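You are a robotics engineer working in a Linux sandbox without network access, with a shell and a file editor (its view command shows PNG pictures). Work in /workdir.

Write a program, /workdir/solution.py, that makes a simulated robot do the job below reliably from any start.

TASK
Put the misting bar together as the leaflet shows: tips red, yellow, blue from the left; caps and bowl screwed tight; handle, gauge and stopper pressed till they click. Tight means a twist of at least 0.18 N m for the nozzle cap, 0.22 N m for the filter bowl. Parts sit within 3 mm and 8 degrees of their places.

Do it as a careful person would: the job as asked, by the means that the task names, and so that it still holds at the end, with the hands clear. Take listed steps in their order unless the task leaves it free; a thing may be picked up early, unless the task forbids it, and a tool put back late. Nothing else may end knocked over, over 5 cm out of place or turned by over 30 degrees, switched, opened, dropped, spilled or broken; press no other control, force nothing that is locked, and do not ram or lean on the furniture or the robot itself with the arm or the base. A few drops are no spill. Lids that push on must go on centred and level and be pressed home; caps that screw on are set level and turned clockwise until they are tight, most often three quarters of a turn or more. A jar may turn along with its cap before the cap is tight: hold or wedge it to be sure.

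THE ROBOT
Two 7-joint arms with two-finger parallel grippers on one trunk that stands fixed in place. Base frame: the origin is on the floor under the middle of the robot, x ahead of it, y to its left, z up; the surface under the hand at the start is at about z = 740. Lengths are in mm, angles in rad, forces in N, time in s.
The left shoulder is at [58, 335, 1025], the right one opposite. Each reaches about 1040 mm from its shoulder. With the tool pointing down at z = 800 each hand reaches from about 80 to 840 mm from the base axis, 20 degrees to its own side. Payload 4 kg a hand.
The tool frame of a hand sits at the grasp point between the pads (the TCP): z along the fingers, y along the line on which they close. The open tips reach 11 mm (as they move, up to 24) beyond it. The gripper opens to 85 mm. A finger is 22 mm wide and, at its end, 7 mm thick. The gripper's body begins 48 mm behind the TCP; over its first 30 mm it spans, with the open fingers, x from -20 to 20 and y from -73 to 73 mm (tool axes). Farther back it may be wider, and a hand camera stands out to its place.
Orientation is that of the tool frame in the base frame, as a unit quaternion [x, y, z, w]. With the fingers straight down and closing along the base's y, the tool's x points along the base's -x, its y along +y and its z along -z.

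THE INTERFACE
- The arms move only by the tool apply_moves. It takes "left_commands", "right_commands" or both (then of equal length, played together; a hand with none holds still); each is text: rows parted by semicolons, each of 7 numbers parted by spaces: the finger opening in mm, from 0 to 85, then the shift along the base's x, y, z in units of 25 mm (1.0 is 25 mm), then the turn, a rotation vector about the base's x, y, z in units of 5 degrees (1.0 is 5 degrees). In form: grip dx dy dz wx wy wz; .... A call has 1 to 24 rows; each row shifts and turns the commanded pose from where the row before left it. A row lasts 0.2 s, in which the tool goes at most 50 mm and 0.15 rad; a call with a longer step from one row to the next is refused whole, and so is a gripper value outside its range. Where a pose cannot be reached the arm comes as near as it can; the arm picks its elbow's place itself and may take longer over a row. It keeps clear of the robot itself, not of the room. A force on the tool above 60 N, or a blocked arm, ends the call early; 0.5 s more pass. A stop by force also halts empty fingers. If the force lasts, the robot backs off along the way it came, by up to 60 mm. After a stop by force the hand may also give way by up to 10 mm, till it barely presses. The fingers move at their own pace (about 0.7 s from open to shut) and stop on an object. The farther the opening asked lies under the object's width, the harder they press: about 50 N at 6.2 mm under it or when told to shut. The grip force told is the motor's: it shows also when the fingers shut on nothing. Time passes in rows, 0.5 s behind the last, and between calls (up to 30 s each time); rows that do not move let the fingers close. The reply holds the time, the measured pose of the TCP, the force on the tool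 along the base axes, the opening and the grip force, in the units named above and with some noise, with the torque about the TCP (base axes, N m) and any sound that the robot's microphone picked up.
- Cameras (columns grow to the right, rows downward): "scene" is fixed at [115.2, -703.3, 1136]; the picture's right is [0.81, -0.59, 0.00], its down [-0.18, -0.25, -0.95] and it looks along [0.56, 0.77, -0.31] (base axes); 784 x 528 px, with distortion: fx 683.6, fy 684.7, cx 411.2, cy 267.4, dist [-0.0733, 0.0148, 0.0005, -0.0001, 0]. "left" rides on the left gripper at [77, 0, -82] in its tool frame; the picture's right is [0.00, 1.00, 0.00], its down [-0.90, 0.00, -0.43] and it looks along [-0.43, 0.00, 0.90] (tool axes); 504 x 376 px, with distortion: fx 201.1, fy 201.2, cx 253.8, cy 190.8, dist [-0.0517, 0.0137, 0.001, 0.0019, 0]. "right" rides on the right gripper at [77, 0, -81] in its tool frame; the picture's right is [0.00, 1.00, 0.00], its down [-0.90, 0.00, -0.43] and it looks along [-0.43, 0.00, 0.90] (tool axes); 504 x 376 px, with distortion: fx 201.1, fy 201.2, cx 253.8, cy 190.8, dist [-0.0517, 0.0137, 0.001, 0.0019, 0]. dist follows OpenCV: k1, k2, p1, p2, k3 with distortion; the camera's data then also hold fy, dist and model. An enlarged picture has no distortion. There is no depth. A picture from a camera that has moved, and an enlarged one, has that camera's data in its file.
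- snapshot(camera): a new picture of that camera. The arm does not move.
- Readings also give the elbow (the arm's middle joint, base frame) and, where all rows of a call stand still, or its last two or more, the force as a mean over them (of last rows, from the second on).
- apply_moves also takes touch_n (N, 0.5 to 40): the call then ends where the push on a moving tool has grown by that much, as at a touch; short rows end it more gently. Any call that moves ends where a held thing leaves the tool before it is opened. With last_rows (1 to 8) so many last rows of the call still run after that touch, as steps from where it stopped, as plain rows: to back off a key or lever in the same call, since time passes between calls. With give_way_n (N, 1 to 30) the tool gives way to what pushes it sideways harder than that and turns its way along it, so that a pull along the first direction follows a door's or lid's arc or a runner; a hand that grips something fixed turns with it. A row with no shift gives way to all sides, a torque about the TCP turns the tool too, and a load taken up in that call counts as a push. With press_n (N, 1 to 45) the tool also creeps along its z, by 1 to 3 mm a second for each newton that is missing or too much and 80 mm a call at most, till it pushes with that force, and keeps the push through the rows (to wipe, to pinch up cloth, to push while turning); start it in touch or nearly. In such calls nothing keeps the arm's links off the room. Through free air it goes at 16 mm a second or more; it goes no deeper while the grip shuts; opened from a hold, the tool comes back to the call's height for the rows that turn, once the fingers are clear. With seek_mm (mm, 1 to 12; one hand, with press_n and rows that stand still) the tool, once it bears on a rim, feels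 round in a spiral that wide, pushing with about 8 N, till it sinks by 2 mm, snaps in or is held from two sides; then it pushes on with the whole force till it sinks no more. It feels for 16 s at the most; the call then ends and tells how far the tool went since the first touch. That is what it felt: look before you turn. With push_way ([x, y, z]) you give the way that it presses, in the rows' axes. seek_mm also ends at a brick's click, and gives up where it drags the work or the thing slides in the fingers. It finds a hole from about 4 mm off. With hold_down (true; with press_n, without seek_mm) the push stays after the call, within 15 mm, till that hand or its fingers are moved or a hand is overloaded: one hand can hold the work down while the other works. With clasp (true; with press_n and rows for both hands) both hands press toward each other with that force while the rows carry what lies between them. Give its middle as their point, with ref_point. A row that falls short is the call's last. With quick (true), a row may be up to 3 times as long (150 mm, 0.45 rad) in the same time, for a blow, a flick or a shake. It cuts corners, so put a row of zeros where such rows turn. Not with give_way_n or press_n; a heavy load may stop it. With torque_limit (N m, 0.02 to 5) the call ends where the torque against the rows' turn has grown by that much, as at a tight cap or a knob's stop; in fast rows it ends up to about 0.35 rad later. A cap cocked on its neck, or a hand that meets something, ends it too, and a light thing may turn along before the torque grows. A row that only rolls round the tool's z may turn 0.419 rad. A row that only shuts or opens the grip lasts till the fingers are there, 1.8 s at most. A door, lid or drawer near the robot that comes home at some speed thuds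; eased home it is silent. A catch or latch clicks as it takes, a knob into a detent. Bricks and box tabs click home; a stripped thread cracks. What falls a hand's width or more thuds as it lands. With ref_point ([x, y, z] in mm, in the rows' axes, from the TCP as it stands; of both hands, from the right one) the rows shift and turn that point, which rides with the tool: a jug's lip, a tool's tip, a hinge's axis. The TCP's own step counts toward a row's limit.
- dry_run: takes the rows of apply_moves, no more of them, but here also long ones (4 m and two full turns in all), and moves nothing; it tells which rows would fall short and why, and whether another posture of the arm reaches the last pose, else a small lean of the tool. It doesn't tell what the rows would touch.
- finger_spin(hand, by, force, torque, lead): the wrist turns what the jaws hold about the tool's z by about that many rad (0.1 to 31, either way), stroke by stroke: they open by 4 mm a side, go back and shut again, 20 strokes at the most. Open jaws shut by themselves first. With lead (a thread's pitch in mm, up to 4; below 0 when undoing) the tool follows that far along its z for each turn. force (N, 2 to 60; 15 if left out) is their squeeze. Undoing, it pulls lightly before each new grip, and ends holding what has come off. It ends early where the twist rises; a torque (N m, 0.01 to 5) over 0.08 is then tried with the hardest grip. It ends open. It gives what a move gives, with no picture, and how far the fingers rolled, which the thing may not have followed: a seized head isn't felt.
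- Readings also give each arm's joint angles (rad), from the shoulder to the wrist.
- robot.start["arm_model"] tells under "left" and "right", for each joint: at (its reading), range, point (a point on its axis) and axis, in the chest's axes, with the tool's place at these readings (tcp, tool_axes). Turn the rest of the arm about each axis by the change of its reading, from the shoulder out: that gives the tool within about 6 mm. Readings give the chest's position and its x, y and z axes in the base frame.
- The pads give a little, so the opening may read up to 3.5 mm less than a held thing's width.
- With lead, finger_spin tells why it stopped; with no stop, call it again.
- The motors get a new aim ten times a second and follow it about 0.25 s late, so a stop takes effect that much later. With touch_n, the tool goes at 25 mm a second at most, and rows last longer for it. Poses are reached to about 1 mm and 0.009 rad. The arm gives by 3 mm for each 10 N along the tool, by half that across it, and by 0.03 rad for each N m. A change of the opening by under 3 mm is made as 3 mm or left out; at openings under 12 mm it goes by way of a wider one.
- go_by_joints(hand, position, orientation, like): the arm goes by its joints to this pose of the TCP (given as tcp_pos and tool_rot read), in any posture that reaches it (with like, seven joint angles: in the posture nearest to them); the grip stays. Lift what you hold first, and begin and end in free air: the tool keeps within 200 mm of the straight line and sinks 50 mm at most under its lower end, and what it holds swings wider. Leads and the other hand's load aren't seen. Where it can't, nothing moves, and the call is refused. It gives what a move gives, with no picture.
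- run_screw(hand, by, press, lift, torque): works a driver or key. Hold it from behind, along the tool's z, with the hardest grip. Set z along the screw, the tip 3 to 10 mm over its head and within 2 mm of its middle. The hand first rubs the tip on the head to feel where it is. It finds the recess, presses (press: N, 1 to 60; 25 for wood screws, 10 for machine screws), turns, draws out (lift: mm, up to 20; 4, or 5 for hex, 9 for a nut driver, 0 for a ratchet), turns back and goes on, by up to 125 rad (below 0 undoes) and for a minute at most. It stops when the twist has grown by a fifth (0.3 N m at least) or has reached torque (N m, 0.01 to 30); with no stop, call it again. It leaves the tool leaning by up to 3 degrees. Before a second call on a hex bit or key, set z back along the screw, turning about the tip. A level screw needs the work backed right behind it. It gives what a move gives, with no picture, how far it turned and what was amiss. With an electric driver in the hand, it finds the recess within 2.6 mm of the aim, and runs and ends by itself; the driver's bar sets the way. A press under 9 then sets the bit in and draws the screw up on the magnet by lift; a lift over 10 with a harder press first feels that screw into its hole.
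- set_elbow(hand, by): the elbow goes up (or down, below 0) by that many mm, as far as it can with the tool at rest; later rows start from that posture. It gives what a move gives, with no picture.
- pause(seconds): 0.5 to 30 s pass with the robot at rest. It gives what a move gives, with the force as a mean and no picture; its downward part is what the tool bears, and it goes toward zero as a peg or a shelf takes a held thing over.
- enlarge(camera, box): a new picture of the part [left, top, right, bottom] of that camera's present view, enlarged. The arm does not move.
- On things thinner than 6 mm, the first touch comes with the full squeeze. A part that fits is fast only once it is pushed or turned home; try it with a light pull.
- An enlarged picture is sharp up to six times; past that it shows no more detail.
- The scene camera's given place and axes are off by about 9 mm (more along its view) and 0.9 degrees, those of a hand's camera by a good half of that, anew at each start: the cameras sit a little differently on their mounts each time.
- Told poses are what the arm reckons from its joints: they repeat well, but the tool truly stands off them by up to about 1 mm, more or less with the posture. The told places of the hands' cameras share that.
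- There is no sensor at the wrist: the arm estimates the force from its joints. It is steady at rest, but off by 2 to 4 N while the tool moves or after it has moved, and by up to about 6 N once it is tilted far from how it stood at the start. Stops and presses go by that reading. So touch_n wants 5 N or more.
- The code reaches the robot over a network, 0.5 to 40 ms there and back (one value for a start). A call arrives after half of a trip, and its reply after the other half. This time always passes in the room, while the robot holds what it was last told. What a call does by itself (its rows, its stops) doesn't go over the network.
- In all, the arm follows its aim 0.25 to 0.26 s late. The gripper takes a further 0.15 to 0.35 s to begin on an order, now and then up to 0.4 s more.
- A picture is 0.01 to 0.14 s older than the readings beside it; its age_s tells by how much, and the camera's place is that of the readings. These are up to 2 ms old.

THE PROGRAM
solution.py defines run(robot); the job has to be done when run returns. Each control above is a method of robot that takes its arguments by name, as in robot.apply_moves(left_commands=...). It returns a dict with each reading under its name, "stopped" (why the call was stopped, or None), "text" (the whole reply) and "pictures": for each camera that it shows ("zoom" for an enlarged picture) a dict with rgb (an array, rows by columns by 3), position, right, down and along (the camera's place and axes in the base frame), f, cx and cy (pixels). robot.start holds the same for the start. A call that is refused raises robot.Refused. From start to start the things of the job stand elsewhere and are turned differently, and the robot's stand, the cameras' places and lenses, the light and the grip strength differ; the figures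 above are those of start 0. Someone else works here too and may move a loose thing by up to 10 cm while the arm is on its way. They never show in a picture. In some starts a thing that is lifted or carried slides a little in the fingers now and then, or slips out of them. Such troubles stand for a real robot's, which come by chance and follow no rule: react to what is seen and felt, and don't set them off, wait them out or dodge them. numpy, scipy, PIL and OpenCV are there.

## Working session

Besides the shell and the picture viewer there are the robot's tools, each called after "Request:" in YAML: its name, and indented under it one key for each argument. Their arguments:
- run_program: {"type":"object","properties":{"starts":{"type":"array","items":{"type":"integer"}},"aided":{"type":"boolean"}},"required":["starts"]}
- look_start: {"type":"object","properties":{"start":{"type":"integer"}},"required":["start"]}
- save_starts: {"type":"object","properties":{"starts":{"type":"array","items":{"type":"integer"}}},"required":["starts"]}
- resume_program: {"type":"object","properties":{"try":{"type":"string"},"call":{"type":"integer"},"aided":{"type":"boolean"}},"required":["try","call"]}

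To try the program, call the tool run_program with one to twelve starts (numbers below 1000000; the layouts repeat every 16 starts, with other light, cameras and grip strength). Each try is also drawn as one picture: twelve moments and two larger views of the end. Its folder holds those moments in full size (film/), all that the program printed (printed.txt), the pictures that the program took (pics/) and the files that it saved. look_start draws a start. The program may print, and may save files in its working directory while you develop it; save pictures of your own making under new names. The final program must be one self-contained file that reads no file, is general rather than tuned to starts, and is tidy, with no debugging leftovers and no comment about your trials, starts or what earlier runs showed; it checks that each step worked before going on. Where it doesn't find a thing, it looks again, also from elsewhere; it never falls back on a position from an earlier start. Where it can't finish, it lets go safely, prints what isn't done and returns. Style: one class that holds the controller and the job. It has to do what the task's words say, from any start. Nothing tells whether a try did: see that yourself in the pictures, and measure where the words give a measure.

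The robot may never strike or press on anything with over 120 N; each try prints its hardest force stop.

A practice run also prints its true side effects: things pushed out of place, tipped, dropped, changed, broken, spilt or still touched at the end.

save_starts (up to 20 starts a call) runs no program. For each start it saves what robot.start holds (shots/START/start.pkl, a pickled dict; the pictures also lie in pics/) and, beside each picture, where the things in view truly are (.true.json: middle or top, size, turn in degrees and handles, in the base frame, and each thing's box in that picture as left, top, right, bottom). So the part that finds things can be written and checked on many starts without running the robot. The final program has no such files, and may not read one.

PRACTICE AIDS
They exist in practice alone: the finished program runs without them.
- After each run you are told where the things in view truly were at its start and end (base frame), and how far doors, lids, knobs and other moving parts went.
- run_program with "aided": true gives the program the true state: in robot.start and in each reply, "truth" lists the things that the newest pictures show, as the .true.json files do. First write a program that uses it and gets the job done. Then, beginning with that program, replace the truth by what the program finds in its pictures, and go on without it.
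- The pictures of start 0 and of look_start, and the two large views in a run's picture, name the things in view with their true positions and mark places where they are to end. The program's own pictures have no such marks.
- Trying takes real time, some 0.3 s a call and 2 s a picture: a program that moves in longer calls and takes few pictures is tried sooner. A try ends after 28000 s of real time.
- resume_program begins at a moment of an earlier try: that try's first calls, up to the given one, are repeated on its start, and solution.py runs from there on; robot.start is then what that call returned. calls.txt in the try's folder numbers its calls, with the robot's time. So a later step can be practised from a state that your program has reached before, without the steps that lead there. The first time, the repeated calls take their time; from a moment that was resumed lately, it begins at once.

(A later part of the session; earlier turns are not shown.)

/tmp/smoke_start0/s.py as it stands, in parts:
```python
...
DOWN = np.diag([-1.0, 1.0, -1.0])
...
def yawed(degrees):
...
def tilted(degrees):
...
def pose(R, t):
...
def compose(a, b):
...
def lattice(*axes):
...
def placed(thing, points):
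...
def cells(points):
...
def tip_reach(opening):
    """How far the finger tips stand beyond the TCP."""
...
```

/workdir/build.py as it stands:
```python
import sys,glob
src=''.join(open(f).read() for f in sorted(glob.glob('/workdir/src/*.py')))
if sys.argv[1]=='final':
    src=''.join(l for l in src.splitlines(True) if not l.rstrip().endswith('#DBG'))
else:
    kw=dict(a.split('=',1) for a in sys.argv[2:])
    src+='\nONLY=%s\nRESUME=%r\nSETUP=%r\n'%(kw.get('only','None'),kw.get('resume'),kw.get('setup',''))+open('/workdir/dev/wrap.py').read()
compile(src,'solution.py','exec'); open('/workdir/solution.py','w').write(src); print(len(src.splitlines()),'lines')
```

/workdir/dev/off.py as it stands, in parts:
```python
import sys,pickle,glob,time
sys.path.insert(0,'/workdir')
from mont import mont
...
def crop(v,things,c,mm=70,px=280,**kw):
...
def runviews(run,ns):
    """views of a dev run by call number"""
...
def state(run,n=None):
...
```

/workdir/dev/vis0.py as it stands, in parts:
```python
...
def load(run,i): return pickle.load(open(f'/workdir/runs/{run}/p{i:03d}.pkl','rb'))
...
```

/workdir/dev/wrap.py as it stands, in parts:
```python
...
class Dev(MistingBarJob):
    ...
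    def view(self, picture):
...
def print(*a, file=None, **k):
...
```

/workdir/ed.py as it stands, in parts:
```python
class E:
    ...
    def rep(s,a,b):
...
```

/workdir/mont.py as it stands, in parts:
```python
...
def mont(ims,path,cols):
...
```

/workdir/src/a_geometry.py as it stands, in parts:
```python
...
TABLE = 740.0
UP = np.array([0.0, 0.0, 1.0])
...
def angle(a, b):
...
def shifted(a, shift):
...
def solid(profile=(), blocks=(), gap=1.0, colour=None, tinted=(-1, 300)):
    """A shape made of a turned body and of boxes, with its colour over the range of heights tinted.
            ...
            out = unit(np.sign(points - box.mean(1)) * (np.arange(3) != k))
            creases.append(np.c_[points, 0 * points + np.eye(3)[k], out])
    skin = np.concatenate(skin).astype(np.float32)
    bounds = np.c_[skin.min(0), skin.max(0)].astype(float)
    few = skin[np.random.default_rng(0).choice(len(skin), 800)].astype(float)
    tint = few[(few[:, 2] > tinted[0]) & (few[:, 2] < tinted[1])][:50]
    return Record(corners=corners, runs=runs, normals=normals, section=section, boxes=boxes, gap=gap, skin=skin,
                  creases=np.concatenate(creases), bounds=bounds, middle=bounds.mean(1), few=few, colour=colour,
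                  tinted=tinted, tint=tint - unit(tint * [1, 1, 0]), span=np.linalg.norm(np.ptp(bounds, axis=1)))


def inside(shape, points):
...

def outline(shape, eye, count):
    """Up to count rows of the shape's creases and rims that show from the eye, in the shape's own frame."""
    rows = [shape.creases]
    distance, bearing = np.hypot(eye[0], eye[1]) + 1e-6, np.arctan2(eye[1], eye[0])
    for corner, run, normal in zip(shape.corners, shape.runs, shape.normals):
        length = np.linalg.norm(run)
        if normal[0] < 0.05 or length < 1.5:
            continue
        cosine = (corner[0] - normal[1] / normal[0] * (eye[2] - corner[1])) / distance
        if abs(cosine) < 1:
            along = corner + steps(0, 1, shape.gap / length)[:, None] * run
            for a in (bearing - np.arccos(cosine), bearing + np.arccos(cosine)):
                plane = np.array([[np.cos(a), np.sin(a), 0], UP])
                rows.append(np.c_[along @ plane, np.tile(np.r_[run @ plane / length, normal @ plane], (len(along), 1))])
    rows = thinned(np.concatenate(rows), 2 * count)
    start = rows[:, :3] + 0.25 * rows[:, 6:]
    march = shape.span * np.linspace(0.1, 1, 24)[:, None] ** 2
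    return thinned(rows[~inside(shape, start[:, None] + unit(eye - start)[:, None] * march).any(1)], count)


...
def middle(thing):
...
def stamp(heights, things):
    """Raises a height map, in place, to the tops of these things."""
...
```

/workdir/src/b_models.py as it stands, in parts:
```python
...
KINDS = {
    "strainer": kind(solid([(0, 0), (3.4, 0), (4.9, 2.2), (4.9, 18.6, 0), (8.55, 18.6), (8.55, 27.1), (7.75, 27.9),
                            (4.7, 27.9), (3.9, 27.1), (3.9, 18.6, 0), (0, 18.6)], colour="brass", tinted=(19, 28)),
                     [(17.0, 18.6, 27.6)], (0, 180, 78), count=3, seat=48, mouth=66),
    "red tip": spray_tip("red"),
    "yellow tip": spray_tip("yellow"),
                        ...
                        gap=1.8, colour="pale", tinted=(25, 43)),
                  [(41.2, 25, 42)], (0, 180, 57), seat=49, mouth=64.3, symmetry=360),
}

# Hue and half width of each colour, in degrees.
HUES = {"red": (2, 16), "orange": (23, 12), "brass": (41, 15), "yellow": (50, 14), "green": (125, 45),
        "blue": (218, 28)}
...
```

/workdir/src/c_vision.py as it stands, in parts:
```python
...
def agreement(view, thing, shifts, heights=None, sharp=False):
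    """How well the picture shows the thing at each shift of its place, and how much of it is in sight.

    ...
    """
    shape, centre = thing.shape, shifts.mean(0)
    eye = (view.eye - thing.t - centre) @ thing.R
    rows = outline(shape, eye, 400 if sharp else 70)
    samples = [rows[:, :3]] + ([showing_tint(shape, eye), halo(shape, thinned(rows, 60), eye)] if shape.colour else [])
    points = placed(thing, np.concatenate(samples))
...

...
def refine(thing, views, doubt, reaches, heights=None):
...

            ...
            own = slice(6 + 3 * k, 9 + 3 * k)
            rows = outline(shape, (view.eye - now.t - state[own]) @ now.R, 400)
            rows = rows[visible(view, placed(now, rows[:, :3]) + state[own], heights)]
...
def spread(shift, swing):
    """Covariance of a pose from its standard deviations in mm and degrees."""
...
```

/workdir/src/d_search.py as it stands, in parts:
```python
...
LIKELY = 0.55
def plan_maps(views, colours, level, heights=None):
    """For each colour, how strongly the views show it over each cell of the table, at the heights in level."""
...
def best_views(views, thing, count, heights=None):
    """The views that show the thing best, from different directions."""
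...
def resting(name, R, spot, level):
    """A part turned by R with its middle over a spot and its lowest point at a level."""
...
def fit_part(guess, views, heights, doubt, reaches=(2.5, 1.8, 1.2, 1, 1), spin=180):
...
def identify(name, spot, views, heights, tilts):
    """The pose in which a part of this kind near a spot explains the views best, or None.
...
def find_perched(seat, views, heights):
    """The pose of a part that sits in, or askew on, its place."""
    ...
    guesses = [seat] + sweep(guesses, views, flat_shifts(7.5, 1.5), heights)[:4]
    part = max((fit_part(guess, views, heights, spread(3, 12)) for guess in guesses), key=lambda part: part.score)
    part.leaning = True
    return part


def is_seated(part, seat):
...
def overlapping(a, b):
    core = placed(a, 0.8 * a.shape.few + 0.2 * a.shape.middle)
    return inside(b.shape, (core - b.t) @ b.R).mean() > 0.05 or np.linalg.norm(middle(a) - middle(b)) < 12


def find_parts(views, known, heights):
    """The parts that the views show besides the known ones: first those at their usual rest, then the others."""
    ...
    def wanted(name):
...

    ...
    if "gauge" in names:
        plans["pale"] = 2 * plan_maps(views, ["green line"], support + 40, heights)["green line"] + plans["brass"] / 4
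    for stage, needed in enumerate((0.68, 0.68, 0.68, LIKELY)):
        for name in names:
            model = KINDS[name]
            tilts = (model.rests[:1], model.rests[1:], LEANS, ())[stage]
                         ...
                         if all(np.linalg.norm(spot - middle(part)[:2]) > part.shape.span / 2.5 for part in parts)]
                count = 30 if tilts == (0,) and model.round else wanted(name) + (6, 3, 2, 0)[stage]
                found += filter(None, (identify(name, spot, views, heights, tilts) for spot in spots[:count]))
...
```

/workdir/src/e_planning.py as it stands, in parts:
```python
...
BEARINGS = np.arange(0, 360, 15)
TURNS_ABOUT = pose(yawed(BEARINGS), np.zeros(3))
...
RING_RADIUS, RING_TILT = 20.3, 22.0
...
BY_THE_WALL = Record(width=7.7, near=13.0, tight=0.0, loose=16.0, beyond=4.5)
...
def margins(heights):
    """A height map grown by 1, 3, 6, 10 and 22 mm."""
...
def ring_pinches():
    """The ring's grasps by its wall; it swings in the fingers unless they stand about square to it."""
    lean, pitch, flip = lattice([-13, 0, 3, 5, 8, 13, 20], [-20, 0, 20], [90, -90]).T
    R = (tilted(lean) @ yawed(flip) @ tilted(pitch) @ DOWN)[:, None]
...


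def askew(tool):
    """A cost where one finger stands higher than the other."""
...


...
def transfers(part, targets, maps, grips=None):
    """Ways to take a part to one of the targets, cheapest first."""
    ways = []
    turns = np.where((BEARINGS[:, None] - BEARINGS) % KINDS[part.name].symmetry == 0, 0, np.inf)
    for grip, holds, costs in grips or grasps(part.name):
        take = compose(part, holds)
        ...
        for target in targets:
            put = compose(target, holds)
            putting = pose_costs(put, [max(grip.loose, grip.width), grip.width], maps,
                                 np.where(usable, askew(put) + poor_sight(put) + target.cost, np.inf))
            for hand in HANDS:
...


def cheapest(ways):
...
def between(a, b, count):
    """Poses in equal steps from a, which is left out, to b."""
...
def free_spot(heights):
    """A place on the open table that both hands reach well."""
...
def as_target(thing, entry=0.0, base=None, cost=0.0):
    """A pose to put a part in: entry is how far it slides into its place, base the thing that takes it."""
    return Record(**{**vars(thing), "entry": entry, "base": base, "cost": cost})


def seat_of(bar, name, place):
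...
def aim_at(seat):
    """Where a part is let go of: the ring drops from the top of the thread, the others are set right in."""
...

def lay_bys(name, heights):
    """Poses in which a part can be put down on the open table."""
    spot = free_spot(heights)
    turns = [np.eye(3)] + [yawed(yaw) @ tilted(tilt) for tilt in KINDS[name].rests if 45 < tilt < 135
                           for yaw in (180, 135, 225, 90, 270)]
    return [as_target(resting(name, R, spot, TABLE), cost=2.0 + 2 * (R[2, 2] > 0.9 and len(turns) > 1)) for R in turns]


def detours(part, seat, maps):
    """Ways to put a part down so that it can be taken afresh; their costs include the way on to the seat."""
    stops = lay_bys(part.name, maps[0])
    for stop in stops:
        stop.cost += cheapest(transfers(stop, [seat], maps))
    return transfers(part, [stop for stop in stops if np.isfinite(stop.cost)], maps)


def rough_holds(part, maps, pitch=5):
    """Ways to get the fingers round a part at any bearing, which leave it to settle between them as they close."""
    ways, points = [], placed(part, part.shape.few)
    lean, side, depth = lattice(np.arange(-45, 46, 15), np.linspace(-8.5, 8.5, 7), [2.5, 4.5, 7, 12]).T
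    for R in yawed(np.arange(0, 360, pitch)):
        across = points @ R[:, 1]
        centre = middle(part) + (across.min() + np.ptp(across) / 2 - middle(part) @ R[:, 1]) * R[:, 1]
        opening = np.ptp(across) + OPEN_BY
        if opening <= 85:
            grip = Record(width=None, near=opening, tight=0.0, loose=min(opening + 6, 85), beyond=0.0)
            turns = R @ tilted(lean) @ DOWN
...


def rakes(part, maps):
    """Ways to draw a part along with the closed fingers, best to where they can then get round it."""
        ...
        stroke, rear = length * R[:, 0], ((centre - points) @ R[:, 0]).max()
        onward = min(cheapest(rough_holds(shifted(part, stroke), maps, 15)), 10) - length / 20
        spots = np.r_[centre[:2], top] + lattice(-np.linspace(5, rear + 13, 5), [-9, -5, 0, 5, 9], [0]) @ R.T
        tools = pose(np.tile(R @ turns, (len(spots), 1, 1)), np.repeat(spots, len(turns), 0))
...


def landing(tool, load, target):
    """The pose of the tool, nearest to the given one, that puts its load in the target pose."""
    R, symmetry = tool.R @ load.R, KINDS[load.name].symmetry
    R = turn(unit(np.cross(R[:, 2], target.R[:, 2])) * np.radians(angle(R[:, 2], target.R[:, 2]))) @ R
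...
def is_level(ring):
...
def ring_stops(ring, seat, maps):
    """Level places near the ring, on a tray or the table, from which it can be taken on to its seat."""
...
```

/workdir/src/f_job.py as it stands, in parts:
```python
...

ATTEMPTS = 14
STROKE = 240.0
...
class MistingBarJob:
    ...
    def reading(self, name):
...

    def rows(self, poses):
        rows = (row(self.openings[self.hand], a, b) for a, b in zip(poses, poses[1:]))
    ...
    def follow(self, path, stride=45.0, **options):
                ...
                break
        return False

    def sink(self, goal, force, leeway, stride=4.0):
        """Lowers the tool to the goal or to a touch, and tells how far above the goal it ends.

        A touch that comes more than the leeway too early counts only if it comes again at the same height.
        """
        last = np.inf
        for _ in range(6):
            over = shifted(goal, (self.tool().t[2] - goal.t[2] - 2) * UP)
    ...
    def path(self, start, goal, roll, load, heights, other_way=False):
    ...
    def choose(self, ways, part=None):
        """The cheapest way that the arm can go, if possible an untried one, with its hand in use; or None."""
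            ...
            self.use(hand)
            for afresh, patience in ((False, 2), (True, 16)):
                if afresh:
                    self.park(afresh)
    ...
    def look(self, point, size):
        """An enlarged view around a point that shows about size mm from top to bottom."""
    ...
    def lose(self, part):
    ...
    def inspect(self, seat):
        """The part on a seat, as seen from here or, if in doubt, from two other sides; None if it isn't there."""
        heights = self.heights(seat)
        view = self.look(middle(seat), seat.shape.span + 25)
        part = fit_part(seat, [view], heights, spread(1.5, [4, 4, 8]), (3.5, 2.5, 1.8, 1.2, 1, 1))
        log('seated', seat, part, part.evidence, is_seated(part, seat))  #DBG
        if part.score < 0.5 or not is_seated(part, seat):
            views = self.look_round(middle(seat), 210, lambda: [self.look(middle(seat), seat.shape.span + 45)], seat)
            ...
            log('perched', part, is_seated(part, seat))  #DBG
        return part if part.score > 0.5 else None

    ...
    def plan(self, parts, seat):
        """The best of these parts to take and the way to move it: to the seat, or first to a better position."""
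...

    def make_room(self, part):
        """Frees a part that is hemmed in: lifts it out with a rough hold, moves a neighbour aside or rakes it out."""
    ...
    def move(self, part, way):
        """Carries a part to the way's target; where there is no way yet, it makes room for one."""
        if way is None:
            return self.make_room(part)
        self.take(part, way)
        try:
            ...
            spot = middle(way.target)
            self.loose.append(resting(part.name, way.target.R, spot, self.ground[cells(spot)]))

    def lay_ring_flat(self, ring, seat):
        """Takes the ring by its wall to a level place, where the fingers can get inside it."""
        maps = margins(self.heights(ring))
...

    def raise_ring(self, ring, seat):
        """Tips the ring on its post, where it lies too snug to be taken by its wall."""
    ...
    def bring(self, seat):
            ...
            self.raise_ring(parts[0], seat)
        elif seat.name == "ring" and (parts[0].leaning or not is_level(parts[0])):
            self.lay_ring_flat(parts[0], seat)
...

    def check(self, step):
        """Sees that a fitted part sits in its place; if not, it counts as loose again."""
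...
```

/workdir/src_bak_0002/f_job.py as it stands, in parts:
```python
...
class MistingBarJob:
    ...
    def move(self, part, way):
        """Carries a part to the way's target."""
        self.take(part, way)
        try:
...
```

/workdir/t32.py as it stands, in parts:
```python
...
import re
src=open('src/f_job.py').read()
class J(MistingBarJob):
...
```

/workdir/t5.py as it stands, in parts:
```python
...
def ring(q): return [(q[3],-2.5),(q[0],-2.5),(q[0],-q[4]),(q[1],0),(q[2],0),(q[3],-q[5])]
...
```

```bash
cd /workdir && cat > /tmp/e5.py <<'EOF'
import sys; sys.path.insert(0,'/workdir')
from ed import E
with E('src/b_models.py') as e:
    e.rep('''
# Hue and half width''','''# From behind, the gauge's case hardly stands out from the table, but its stem does.
KINDS["gauge"].shape.underside = solid([(0, 0), (3.2, 0), (4.65, 2.8, 0), (4.65, 18.5, 0), (6.5, 18.5, 0), (6.5, 24.8),
                                        (19, 24.8), (20.6, 26.6, 0), (20.6, 42), (0, 42)], colour="brass",
                                       tinted=(0, 24))

# Hue and half width''')
with E('src/a_geometry.py') as e:
    e.rep('''span=np.linalg.norm(np.ptp(bounds, axis=1)))''','''span=np.linalg.norm(np.ptp(bounds, axis=1)),
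                  underside=None)''')
    e.rep('''def outline(shape, eye, count):''','''def facing(thing, eye):
    """The shape that a thing shows to an eye, and the eye's place in the thing's frame."""
    eye = (eye - thing.t) @ thing.R
    return eye[2] < 0 and thing.shape.underside or thing.shape, eye


def outline(shape, eye, count):''')
with E('src/c_vision.py') as e:
    e.rep('''    shape, centre = thing.shape, shifts.mean(0)
    eye = (view.eye - thing.t - centre) @ thing.R
''','''    centre = shifts.mean(0)
    shape, eye = facing(thing, view.eye - centre)
''')
    e.rep("outline(shape, (view.eye - now.t - state[own]) @ now.R, 400)","outline(*facing(now, view.eye - state[own]), 400)")
with E('src/d_search.py') as e:
    e.rep('''        plans["pale"] = 2 * plan_maps(views, ["green line"], support + 40, heights)["green line"] + plans["brass"] / 4
''','''        high = plan_maps(views, ["green line", "brass"], support + 40, heights)
        plans["pale"] = 2 * high["green line"] + (plans["brass"] + high["brass"]) / 2
''')
    e.rep('''    return inside(b.shape, (core - b.t) @ b.R).mean() > 0.05 or np.linalg.norm(middle(a) - middle(b)) < 12
''','''    if "ring" in (a.name, b.name):  # it may lie round another part
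        return inside(b.shape, (core - b.t) @ b.R).mean() > 0.3
    return inside(b.shape, (core - b.t) @ b.R).mean() > 0.05 or np.linalg.norm(middle(a) - middle(b)) < 12
''')
    e.rep('''    part = max((fit_part(guess, views, heights, spread(3, 12)) for guess in guesses), key=lambda part: part.score)
''','''    part = max((fit_part(guess, views, heights, spread(3, 12), (3.5, 2.5, 1.8, 1.2, 1, 1)) for guess in guesses),
               key=lambda part: part.score)
''')
EOF
python3 /tmp/e5.py; cat > t50.py <<'EOF'
exec(open('dev/off.py').read())
ims=[]
for run,lo,hi,p,name in (('029_start6400',1728,1748,(468,175),'gauge'),('029_start6400',1774,1830,(468,175),'gauge'),('029_start6403',2119,2137,(521,93),'gauge'),('029_start6405',1771,1789,(438,48),'gauge'),('029_start6414',1720,1738,(372,300),'gauge'),('029_start6414',1740,1795,(372,300),'gauge'),('029_start6408',1122,1141,(470,154),'ring'),('029_start6400',1322,1340,(500,275),'ring')):
    st=state(run,lo); ms=[m['n'] for m in pickle.load(open(f'runs/{run}/metas.pkl','rb')) if m['pic']['f']>300]
    vs=runviews(run,[n for n in ms if lo<=n<=hi]); known=[q for q in st.loose if q.name!=name]+list(st.fitted.values())
    H=stamp(st.ground.copy(),known); F=find_parts(vs,known,H); print(run,[(f.name,middle(f).round(),round(angle(f.R[:,2],UP)),round(f.score,2)) for f in F])
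    r=identify(name,np.array(p,float),vs,H,KINDS[name].rests[1:] or (0,)); print('   direct',r and (middle(r).round(1),round(angle(r.R[:,2],UP)),round(r.score,2),round(r.evidence,2)))
    if r and name=='gauge': ims+=[crop(v,[shifted(r,o)],middle(r),70,240) for v,o in list(zip(best_views(vs,resting(name,np.eye(3),np.array(p,float),TABLE),3,H),r.offsets))[:2]]
mont(ims,'v/a.png',4)
run='029_start6403'; st=state(run,440)
for ns,th in (([365,379],('strainer','nozzle 2')),([455,467],('red tip','nozzle 1'))):
    seat=seat_of(st.bar,*th); r=find_perched(seat,runviews(run,ns),st.ground); print(middle(r)-middle(seat),angle(r.R[:,2],UP),r.score)
EOF
python3 t50.py
```

```text
029_start6400 [('ring', array([492., 274., 742.]), 0, np.float64(0.74)), ('gauge', array([633., -66., 761.]), 29, np.float64(0.6))]
   direct (array([467.7, 175.1, 761.3]), 180, np.float64(0.75), np.float64(2.0))
029_start6400 [('ring', array([493., 274., 742.]), 0, np.float64(0.77)), ('gauge', array([469., 176., 761.]), 180, np.float64(0.87))]
   direct (array([468.6, 175.5, 761.3]), 180, np.float64(0.87), np.float64(3.0))
029_start6403 [('gauge', array([ 643., -143.,  761.]), 28, np.float64(0.64))]
   direct (array([519.8,  92.7, 761.6]), 178, np.float64(0.79), np.float64(1.51))
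029_start6405 [('handle', array([469., -20., 748.]), 90, np.float64(0.83)), ('gauge', array([438.,  49., 762.]), 179, np.float64(0.83))]
   direct (array([437.7,  48.7, 761.6]), 179, np.float64(0.83), np.float64(1.82))
029_start6414 []
   direct (array([372.5, 299.4, 755.3]), 56, np.float64(0.69), np.float64(0.92))
029_start6414 [('gauge', array([532., 388., 781.]), 139, np.float64(0.58))]
   direct (array([371.9, 300. , 755.4]), 55, np.float64(0.85), np.float64(2.0))
029_start6408 [('ring', array([470., 154., 742.]), 0, np.float64(0.78))]
   direct (array([470.4, 154. , 742.1]), 0, np.float64(0.78), np.float64(1.92))
029_start6400 [('ring', array([500., 275., 742.]), 1, np.float64(0.7))]
   direct (array([500. , 274.9, 742.2]), 1, np.float64(0.69), np.float64(1.84))
[2.97 2.96 1.26] 14.459941392290496 0.6152576727873099
[ 0.45 -0.18  1.4 ] 12.306920547526138 0.6755198976063272
```

View /workdir/v/a.png

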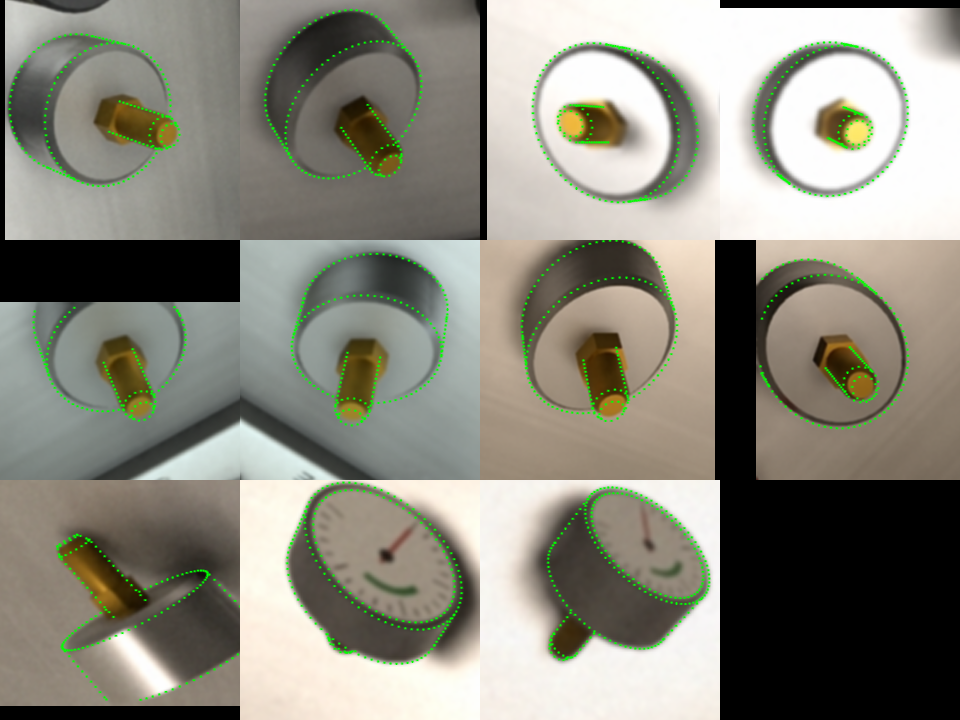

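```bash
cd /workdir && cat > /tmp/e6.py <<'EOF'
import sys; sys.path.insert(0,'/workdir')
from ed import E
with E('src/d_search.py') as e:
    e.rep('''    for stage, needed in enumerate((0.68, 0.68, 0.68, LIKELY)):
''','''    for stage, needed in enumerate((0.68, 0.68, 0.68, LIKELY)):
        spare = (6, 3, 2, 0)[stage] * (5 if sum(map(wanted, names)) < 3 else 1)
''')
    e.rep("wanted(name) + (6, 3, 2, 0)[stage]","wanted(name) + spare")
with E('src/b_models.py') as e:
    e.rep("(0, 180, 57), seat=49","(0, 180, 57, 90), seat=49")
with E('src/e_planning.py') as e:
    e.rep('''    turns = np.where((BEARINGS[:, None] - BEARINGS) % KINDS[part.name].symmetry == 0, 0, np.inf)
''','')
    e.rep('''            put = compose(target, holds)
''','''            put = compose(target, holds)
            turns = np.where((BEARINGS[:, None] - BEARINGS) % target.symmetry == 0, 0, np.inf)
''')
    e.rep('''    return Record(**{**vars(thing), "entry": entry, "base": base, "cost": cost})
''','''    symmetry = BEARINGS[1] if KINDS[thing.name].round and not base else KINDS[thing.name].symmetry
    return Record(**{**vars(thing), "entry": entry, "base": base, "cost": cost, "symmetry": symmetry})
''')
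    e.rep("tool.R @ load.R, KINDS[load.name].symmetry","tool.R @ load.R, target.symmetry")
    e.between('def lay_bys(name, heights):','def rough_holds','''def lay_bys(name, heights):
    """Poses in which a part can be put down on the open table."""
    model, spot = KINDS[name], free_spot(heights)
    lying = [tilt for tilt in model.rests if 45 < tilt < 135][:1]
    turns = [yawed(yaw) @ tilted(tilt) for tilt in [0] + lying
             for yaw in ((180, 135, 225, 90, 270) if tilt or not model.round else (0,))]
    return [as_target(resting(name, R, spot, TABLE), cost=2.0 + 2 * (R[2, 2] > 0.9) * len(lying)) for R in turns]


def tumbles(part, heights):
    """Poses just over the open table that turn an overturned part well toward upright; it settles when let go."""
    tilt, spot = angle(part.R[:, 2], UP), free_spot(heights)
    return [as_target(resting(part.name, yawed(yaw) @ tilted(max(tilt - by, 0)), spot, TABLE + 9), cost=-by / 8)
            for by in (105, 90, 75) for yaw in range(0, 360, 45) if tilt > 80]


def detours(part, seat, maps):
    """Ways to put a part down so that it can be taken afresh; their costs include the way on to the seat."""
    stops = lay_bys(part.name, maps[0])
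    for stop in stops:
        stop.cost += cheapest(transfers(stop, [seat], maps))
    return (transfers(part, [stop for stop in stops if np.isfinite(stop.cost)], maps)
            or transfers(part, tumbles(part, maps[0]), maps))


''')
    e.between('''    lean, pitch, flip = lattice([-13''','def askew','''    lean, pitch, flip, by_corner = lattice([-13, 0, 3, 5, 8, 13, 20], [-20, 0, 20], [90, -90], [0, 1]).T
    R = (tilted(lean) @ yawed(flip) @ tilted(pitch) @ DOWN)[:, None]
    holds = pose(R, [RING_RADIUS, 0, 2] + (1 - tip_reach(BY_THE_WALL.width)) * R[..., 2]
                 + (8 * by_corner * np.sign(pitch))[:, None, None] * R[..., 0])
    costs = (lean / 16) ** 2 + (pitch / 20) ** 2 + 4 * by_corner
    return [(BY_THE_WALL, compose(TURNS_ABOUT, holds), np.tile(costs[:, None], len(BEARINGS)))]


''')
    e.rep('''        onward = min(cheapest(rough_holds(shifted(part, stroke), maps, 15)), 10) - length / 20
''','''        onward = min(cheapest(rough_holds(shifted(part, stroke), maps, 15)), 12 + stroke[0] / 8) - length / 20
''')
with E('src/f_job.py') as e:
    e.rep('''            for afresh, patience in ((False, 2), (True, 16)):
''','''            for afresh, patience in [(False, 2)] * (not self.wrist_flipped()) + [(True, 16)]:
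''')
    e.rep('''    def rows(self, poses):''','''    def wrist_flipped(self):
        """Whether the wrist is bent the other way than when the camera was measured."""
        return self.reading("joint angles")[5] * self.first_views[self.hand].joints[5] < 0

    def rows(self, poses):''')
    e.rep('''        heights = self.heights(seat)
        view = self.look(middle(seat), seat.shape.span + 25)
''','''        needed = 0.66 if seat.name == "yellow tip" else 0.5  # the bare strainer looks a little like that tip
        view, heights = self.look(middle(seat), seat.shape.span + 25), self.heights(seat)
''')
    e.rep("if part.score < 0.5 or not is_seated(part, seat):","if part.score < needed or not is_seated(part, seat):")
    e.rep("return part if part.score > 0.5 else None","return part if part.score > needed else None")
    e.rep('''            self.loose.append(resting(part.name, way.target.R, spot, self.ground[cells(spot)]))
''','''            self.loose.append(resting(part.name, way.target.R, spot, self.ground[cells(spot)]))
            if round(angle(way.target.R[:, 2], UP)) not in KINDS[part.name].rests:
                self.lose(self.loose[-1])
''')
    e.between('    def lay_ring_flat(self','    def raise_ring','')
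    e.rep('''    def make_room(self, part):''','''    def plan_for_ring(self, ring, seat):
        """The way to take the ring from inside to its seat, or else by its wall to where it can be taken so."""
        maps = margins(self.heights(ring))
        ways = transfers(ring, [aim_at(seat)], maps) if is_level(ring) and not ring.leaning else []
        return (self.choose(ways, ring)
                or self.choose(transfers(ring, ring_stops(ring, seat, maps), maps, ring_pinches()), ring))

    def make_room(self, part):''')
    e.between('''        elif seat.name == "ring" and (parts[0].leaning''','    def check(self','''            return False
        part, way = (parts[0], self.plan_for_ring(parts[0], seat)) if seat.name == "ring" else self.plan(parts, seat)
        if way:
            self.move(part, way)
        else:
            self.make_room(part)
        return bool(way and way.target.base)

''')
    e.rep('''        """Carries a part to the way's target; where there is no way yet, it makes room for one."""
        if way is None:
            return self.make_room(part)
''','''        """Carries a part to the way's target."""
''')
    e.rep("ATTEMPTS = 14","ATTEMPTS = 20")
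EOF
python3 /tmp/e6.py; python3 - <<'EOF'
exec(open('/workdir/dev/off.py').read())
g,h,c=ring_pinches()[0]
for k in range(len(c)):
    if c[k,0] in (1,5): print(c[k,0],placed(pose(h.R[k,0],h.t[k,0]),np.array([[-11,0,tip_reach(7.7)],[11,0,tip_reach(7.7)]])).round(1).tolist())
st=state('029_start6412',880); ring=resting('ring',np.eye(3),np.array([766.,88]),TABLE); H=stamp(st.ground.copy(),[p for p in st.loose if p.name!='ring']+list(st.fitted.values())); maps=margins(H); seat=seat_of(st.bar,'ring','filter')
print(cheapest(transfers(ring,[aim_at(seat)],maps)),cheapest(transfers(ring,ring_stops(ring,seat,maps),maps,ring_pinches()))); W=rakes(ring,maps); print(W[0].cost,W[0].stroke)
EOF
(OMP_NUM_THREADS=1 timeout 500 python3 t46.py 0 > /tmp/o0.txt 2>&1 &  OMP_NUM_THREADS=1 timeout 500 python3 t46.py 1 > /tmp/o1.txt 2>&1; wait); cat /tmp/o0.txt /tmp/o1.txt
```

```text
1.0 [[20.3, 10.7, 4.8], [20.3, -10.0, -2.7]]
5.0 [[20.3, 18.2, 7.6], [20.3, -2.5, 0.0]]
1.0 [[20.3, -10.7, 4.8], [20.3, 10.0, -2.7]]
5.0 [[20.3, -18.2, 7.6], [20.3, 2.5, 0.0]]
1.0 [[20.3, 10.0, -2.7], [20.3, -10.7, 4.8]]
5.0 [[20.3, 2.5, 0.0], [20.3, -18.2, 7.6]]
1.0 [[20.3, -10.0, -2.7], [20.3, 10.7, 4.8]]
5.0 [[20.3, -2.5, 0.0], [20.3, 18.2, 7.6]]
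inf inf
12.119972546131018 [-39.66  -5.22   0.  ]
strainer 180 inf/-6 inf/-6 inf/-6 inf/-6 inf/-6 inf/-6 inf/-6 inf/-5 inf/-7 inf/-7 inf/-7 inf/-7
strainer 78 4 5 6 5 5 4 4 5 4 3 5 4
cap 180 inf/10 inf/10 inf/12 inf/12 inf/11 inf/10 inf/11 inf/10 inf/7 inf/7 inf/7 inf/7
cap 90 3 3 3 6/5 3 3 3 4 3 2 2 3
bowl 91 3 4 2 2 2 2 6 2 2 2 3 2
bowl 180 inf/7 inf/7 inf/7 inf/7 inf/7 inf/7 inf/7 inf/7 inf/6 inf/6 inf/6 inf/6
gauge 180 inf/-7 inf/-7 inf/-7 inf/-7 inf/-7 inf/-7 inf/-7 inf/-7 inf/-9 inf/-9 inf/-8 inf/-8
gauge 57 7/3 1 3 3 1 3 2 2 2 1 3 3
gauge 90 3 inf/5 inf/4 inf/5 9/4 10/4 7/4 8/5 4 6 inf/4 inf/4
yellow tip 180 inf/13 inf/13 inf/15 inf/15 inf/15 inf/15 inf/15 inf/15 inf/11 inf/11 inf/11 inf/11
yellow tip 102 9/11 inf/11 inf/13 inf/13 inf/12 inf/12 inf/12 inf/12 11/10 7/10 inf/10 7/10
cartridge 90 5 2 3 2 2 2 2 5 2 2 2 2
handle 180 inf/-5 inf/-5 inf/-4 inf/-4 inf/-4 inf/-4 inf/-4 inf/-4 inf/-7 inf/-7 inf/-6 inf/-6
handle 90 inf/15 inf/-3 inf/14 inf/14 inf/14 inf/14 inf/inf inf/14 inf/13 inf/12 inf/-6 inf/12
stopper 90 6/6 9/7 5 7/7 6/6 6 7/7 4 4 5 5 7/7
stopper 180 inf/14 inf/14 inf/15 inf/14 inf/-6 inf/-6 inf/-6 inf/-6 inf/11 inf/11 inf/13 inf/13
```

```bash
cd /workdir && time python3 t50.py | grep -v direct
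```

```text
029_start6400 [('ring', array([492., 274., 742.]), 0, np.float64(0.74)), ('gauge', array([468., 175., 761.]), 180, np.float64(0.76))]
029_start6400 [('ring', array([493., 274., 742.]), 0, np.float64(0.77)), ('gauge', array([469., 176., 761.]), 180, np.float64(0.87))]
029_start6403 [('gauge', array([520.,  93., 762.]), 178, np.float64(0.79)), ('bowl', array([793., 129., 785.]), 22, np.float64(0.56))]
029_start6405 [('handle', array([469., -20., 748.]), 90, np.float64(0.83)), ('gauge', array([438.,  49., 762.]), 179, np.float64(0.83))]
029_start6414 []
029_start6414 [('gauge', array([372., 300., 755.]), 55, np.float64(0.87))]
029_start6408 [('ring', array([470., 154., 742.]), 0, np.float64(0.78))]
029_start6400 [('ring', array([500., 275., 742.]), 1, np.float64(0.7))]
[2.97 2.96 1.26] 14.459941392290496 0.6152576727873099
[ 0.45 -0.18  1.4 ] 12.306920547526138 0.6755198976063272
real	1m59.577s
user	2m3.825s
sys	0m0.225s
```

```bash
cd /workdir && python3 build.py final && python3 /tmp/unused.py; awk 'length>120' solution.py; grep -n "log(\|DBG\|open(\|truth" solution.py; wc -l solution.py src/*
```

```text
1948 lines
unused top []
MistingBarJob unused methods ['__init__']
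unused fields []
  1948 solution.py
   256 src/a_geometry.py
    96 src/b_models.py
   222 src/c_vision.py
   301 src/d_search.py
   419 src/e_planning.py
   679 src/f_job.py
  3921 total
```

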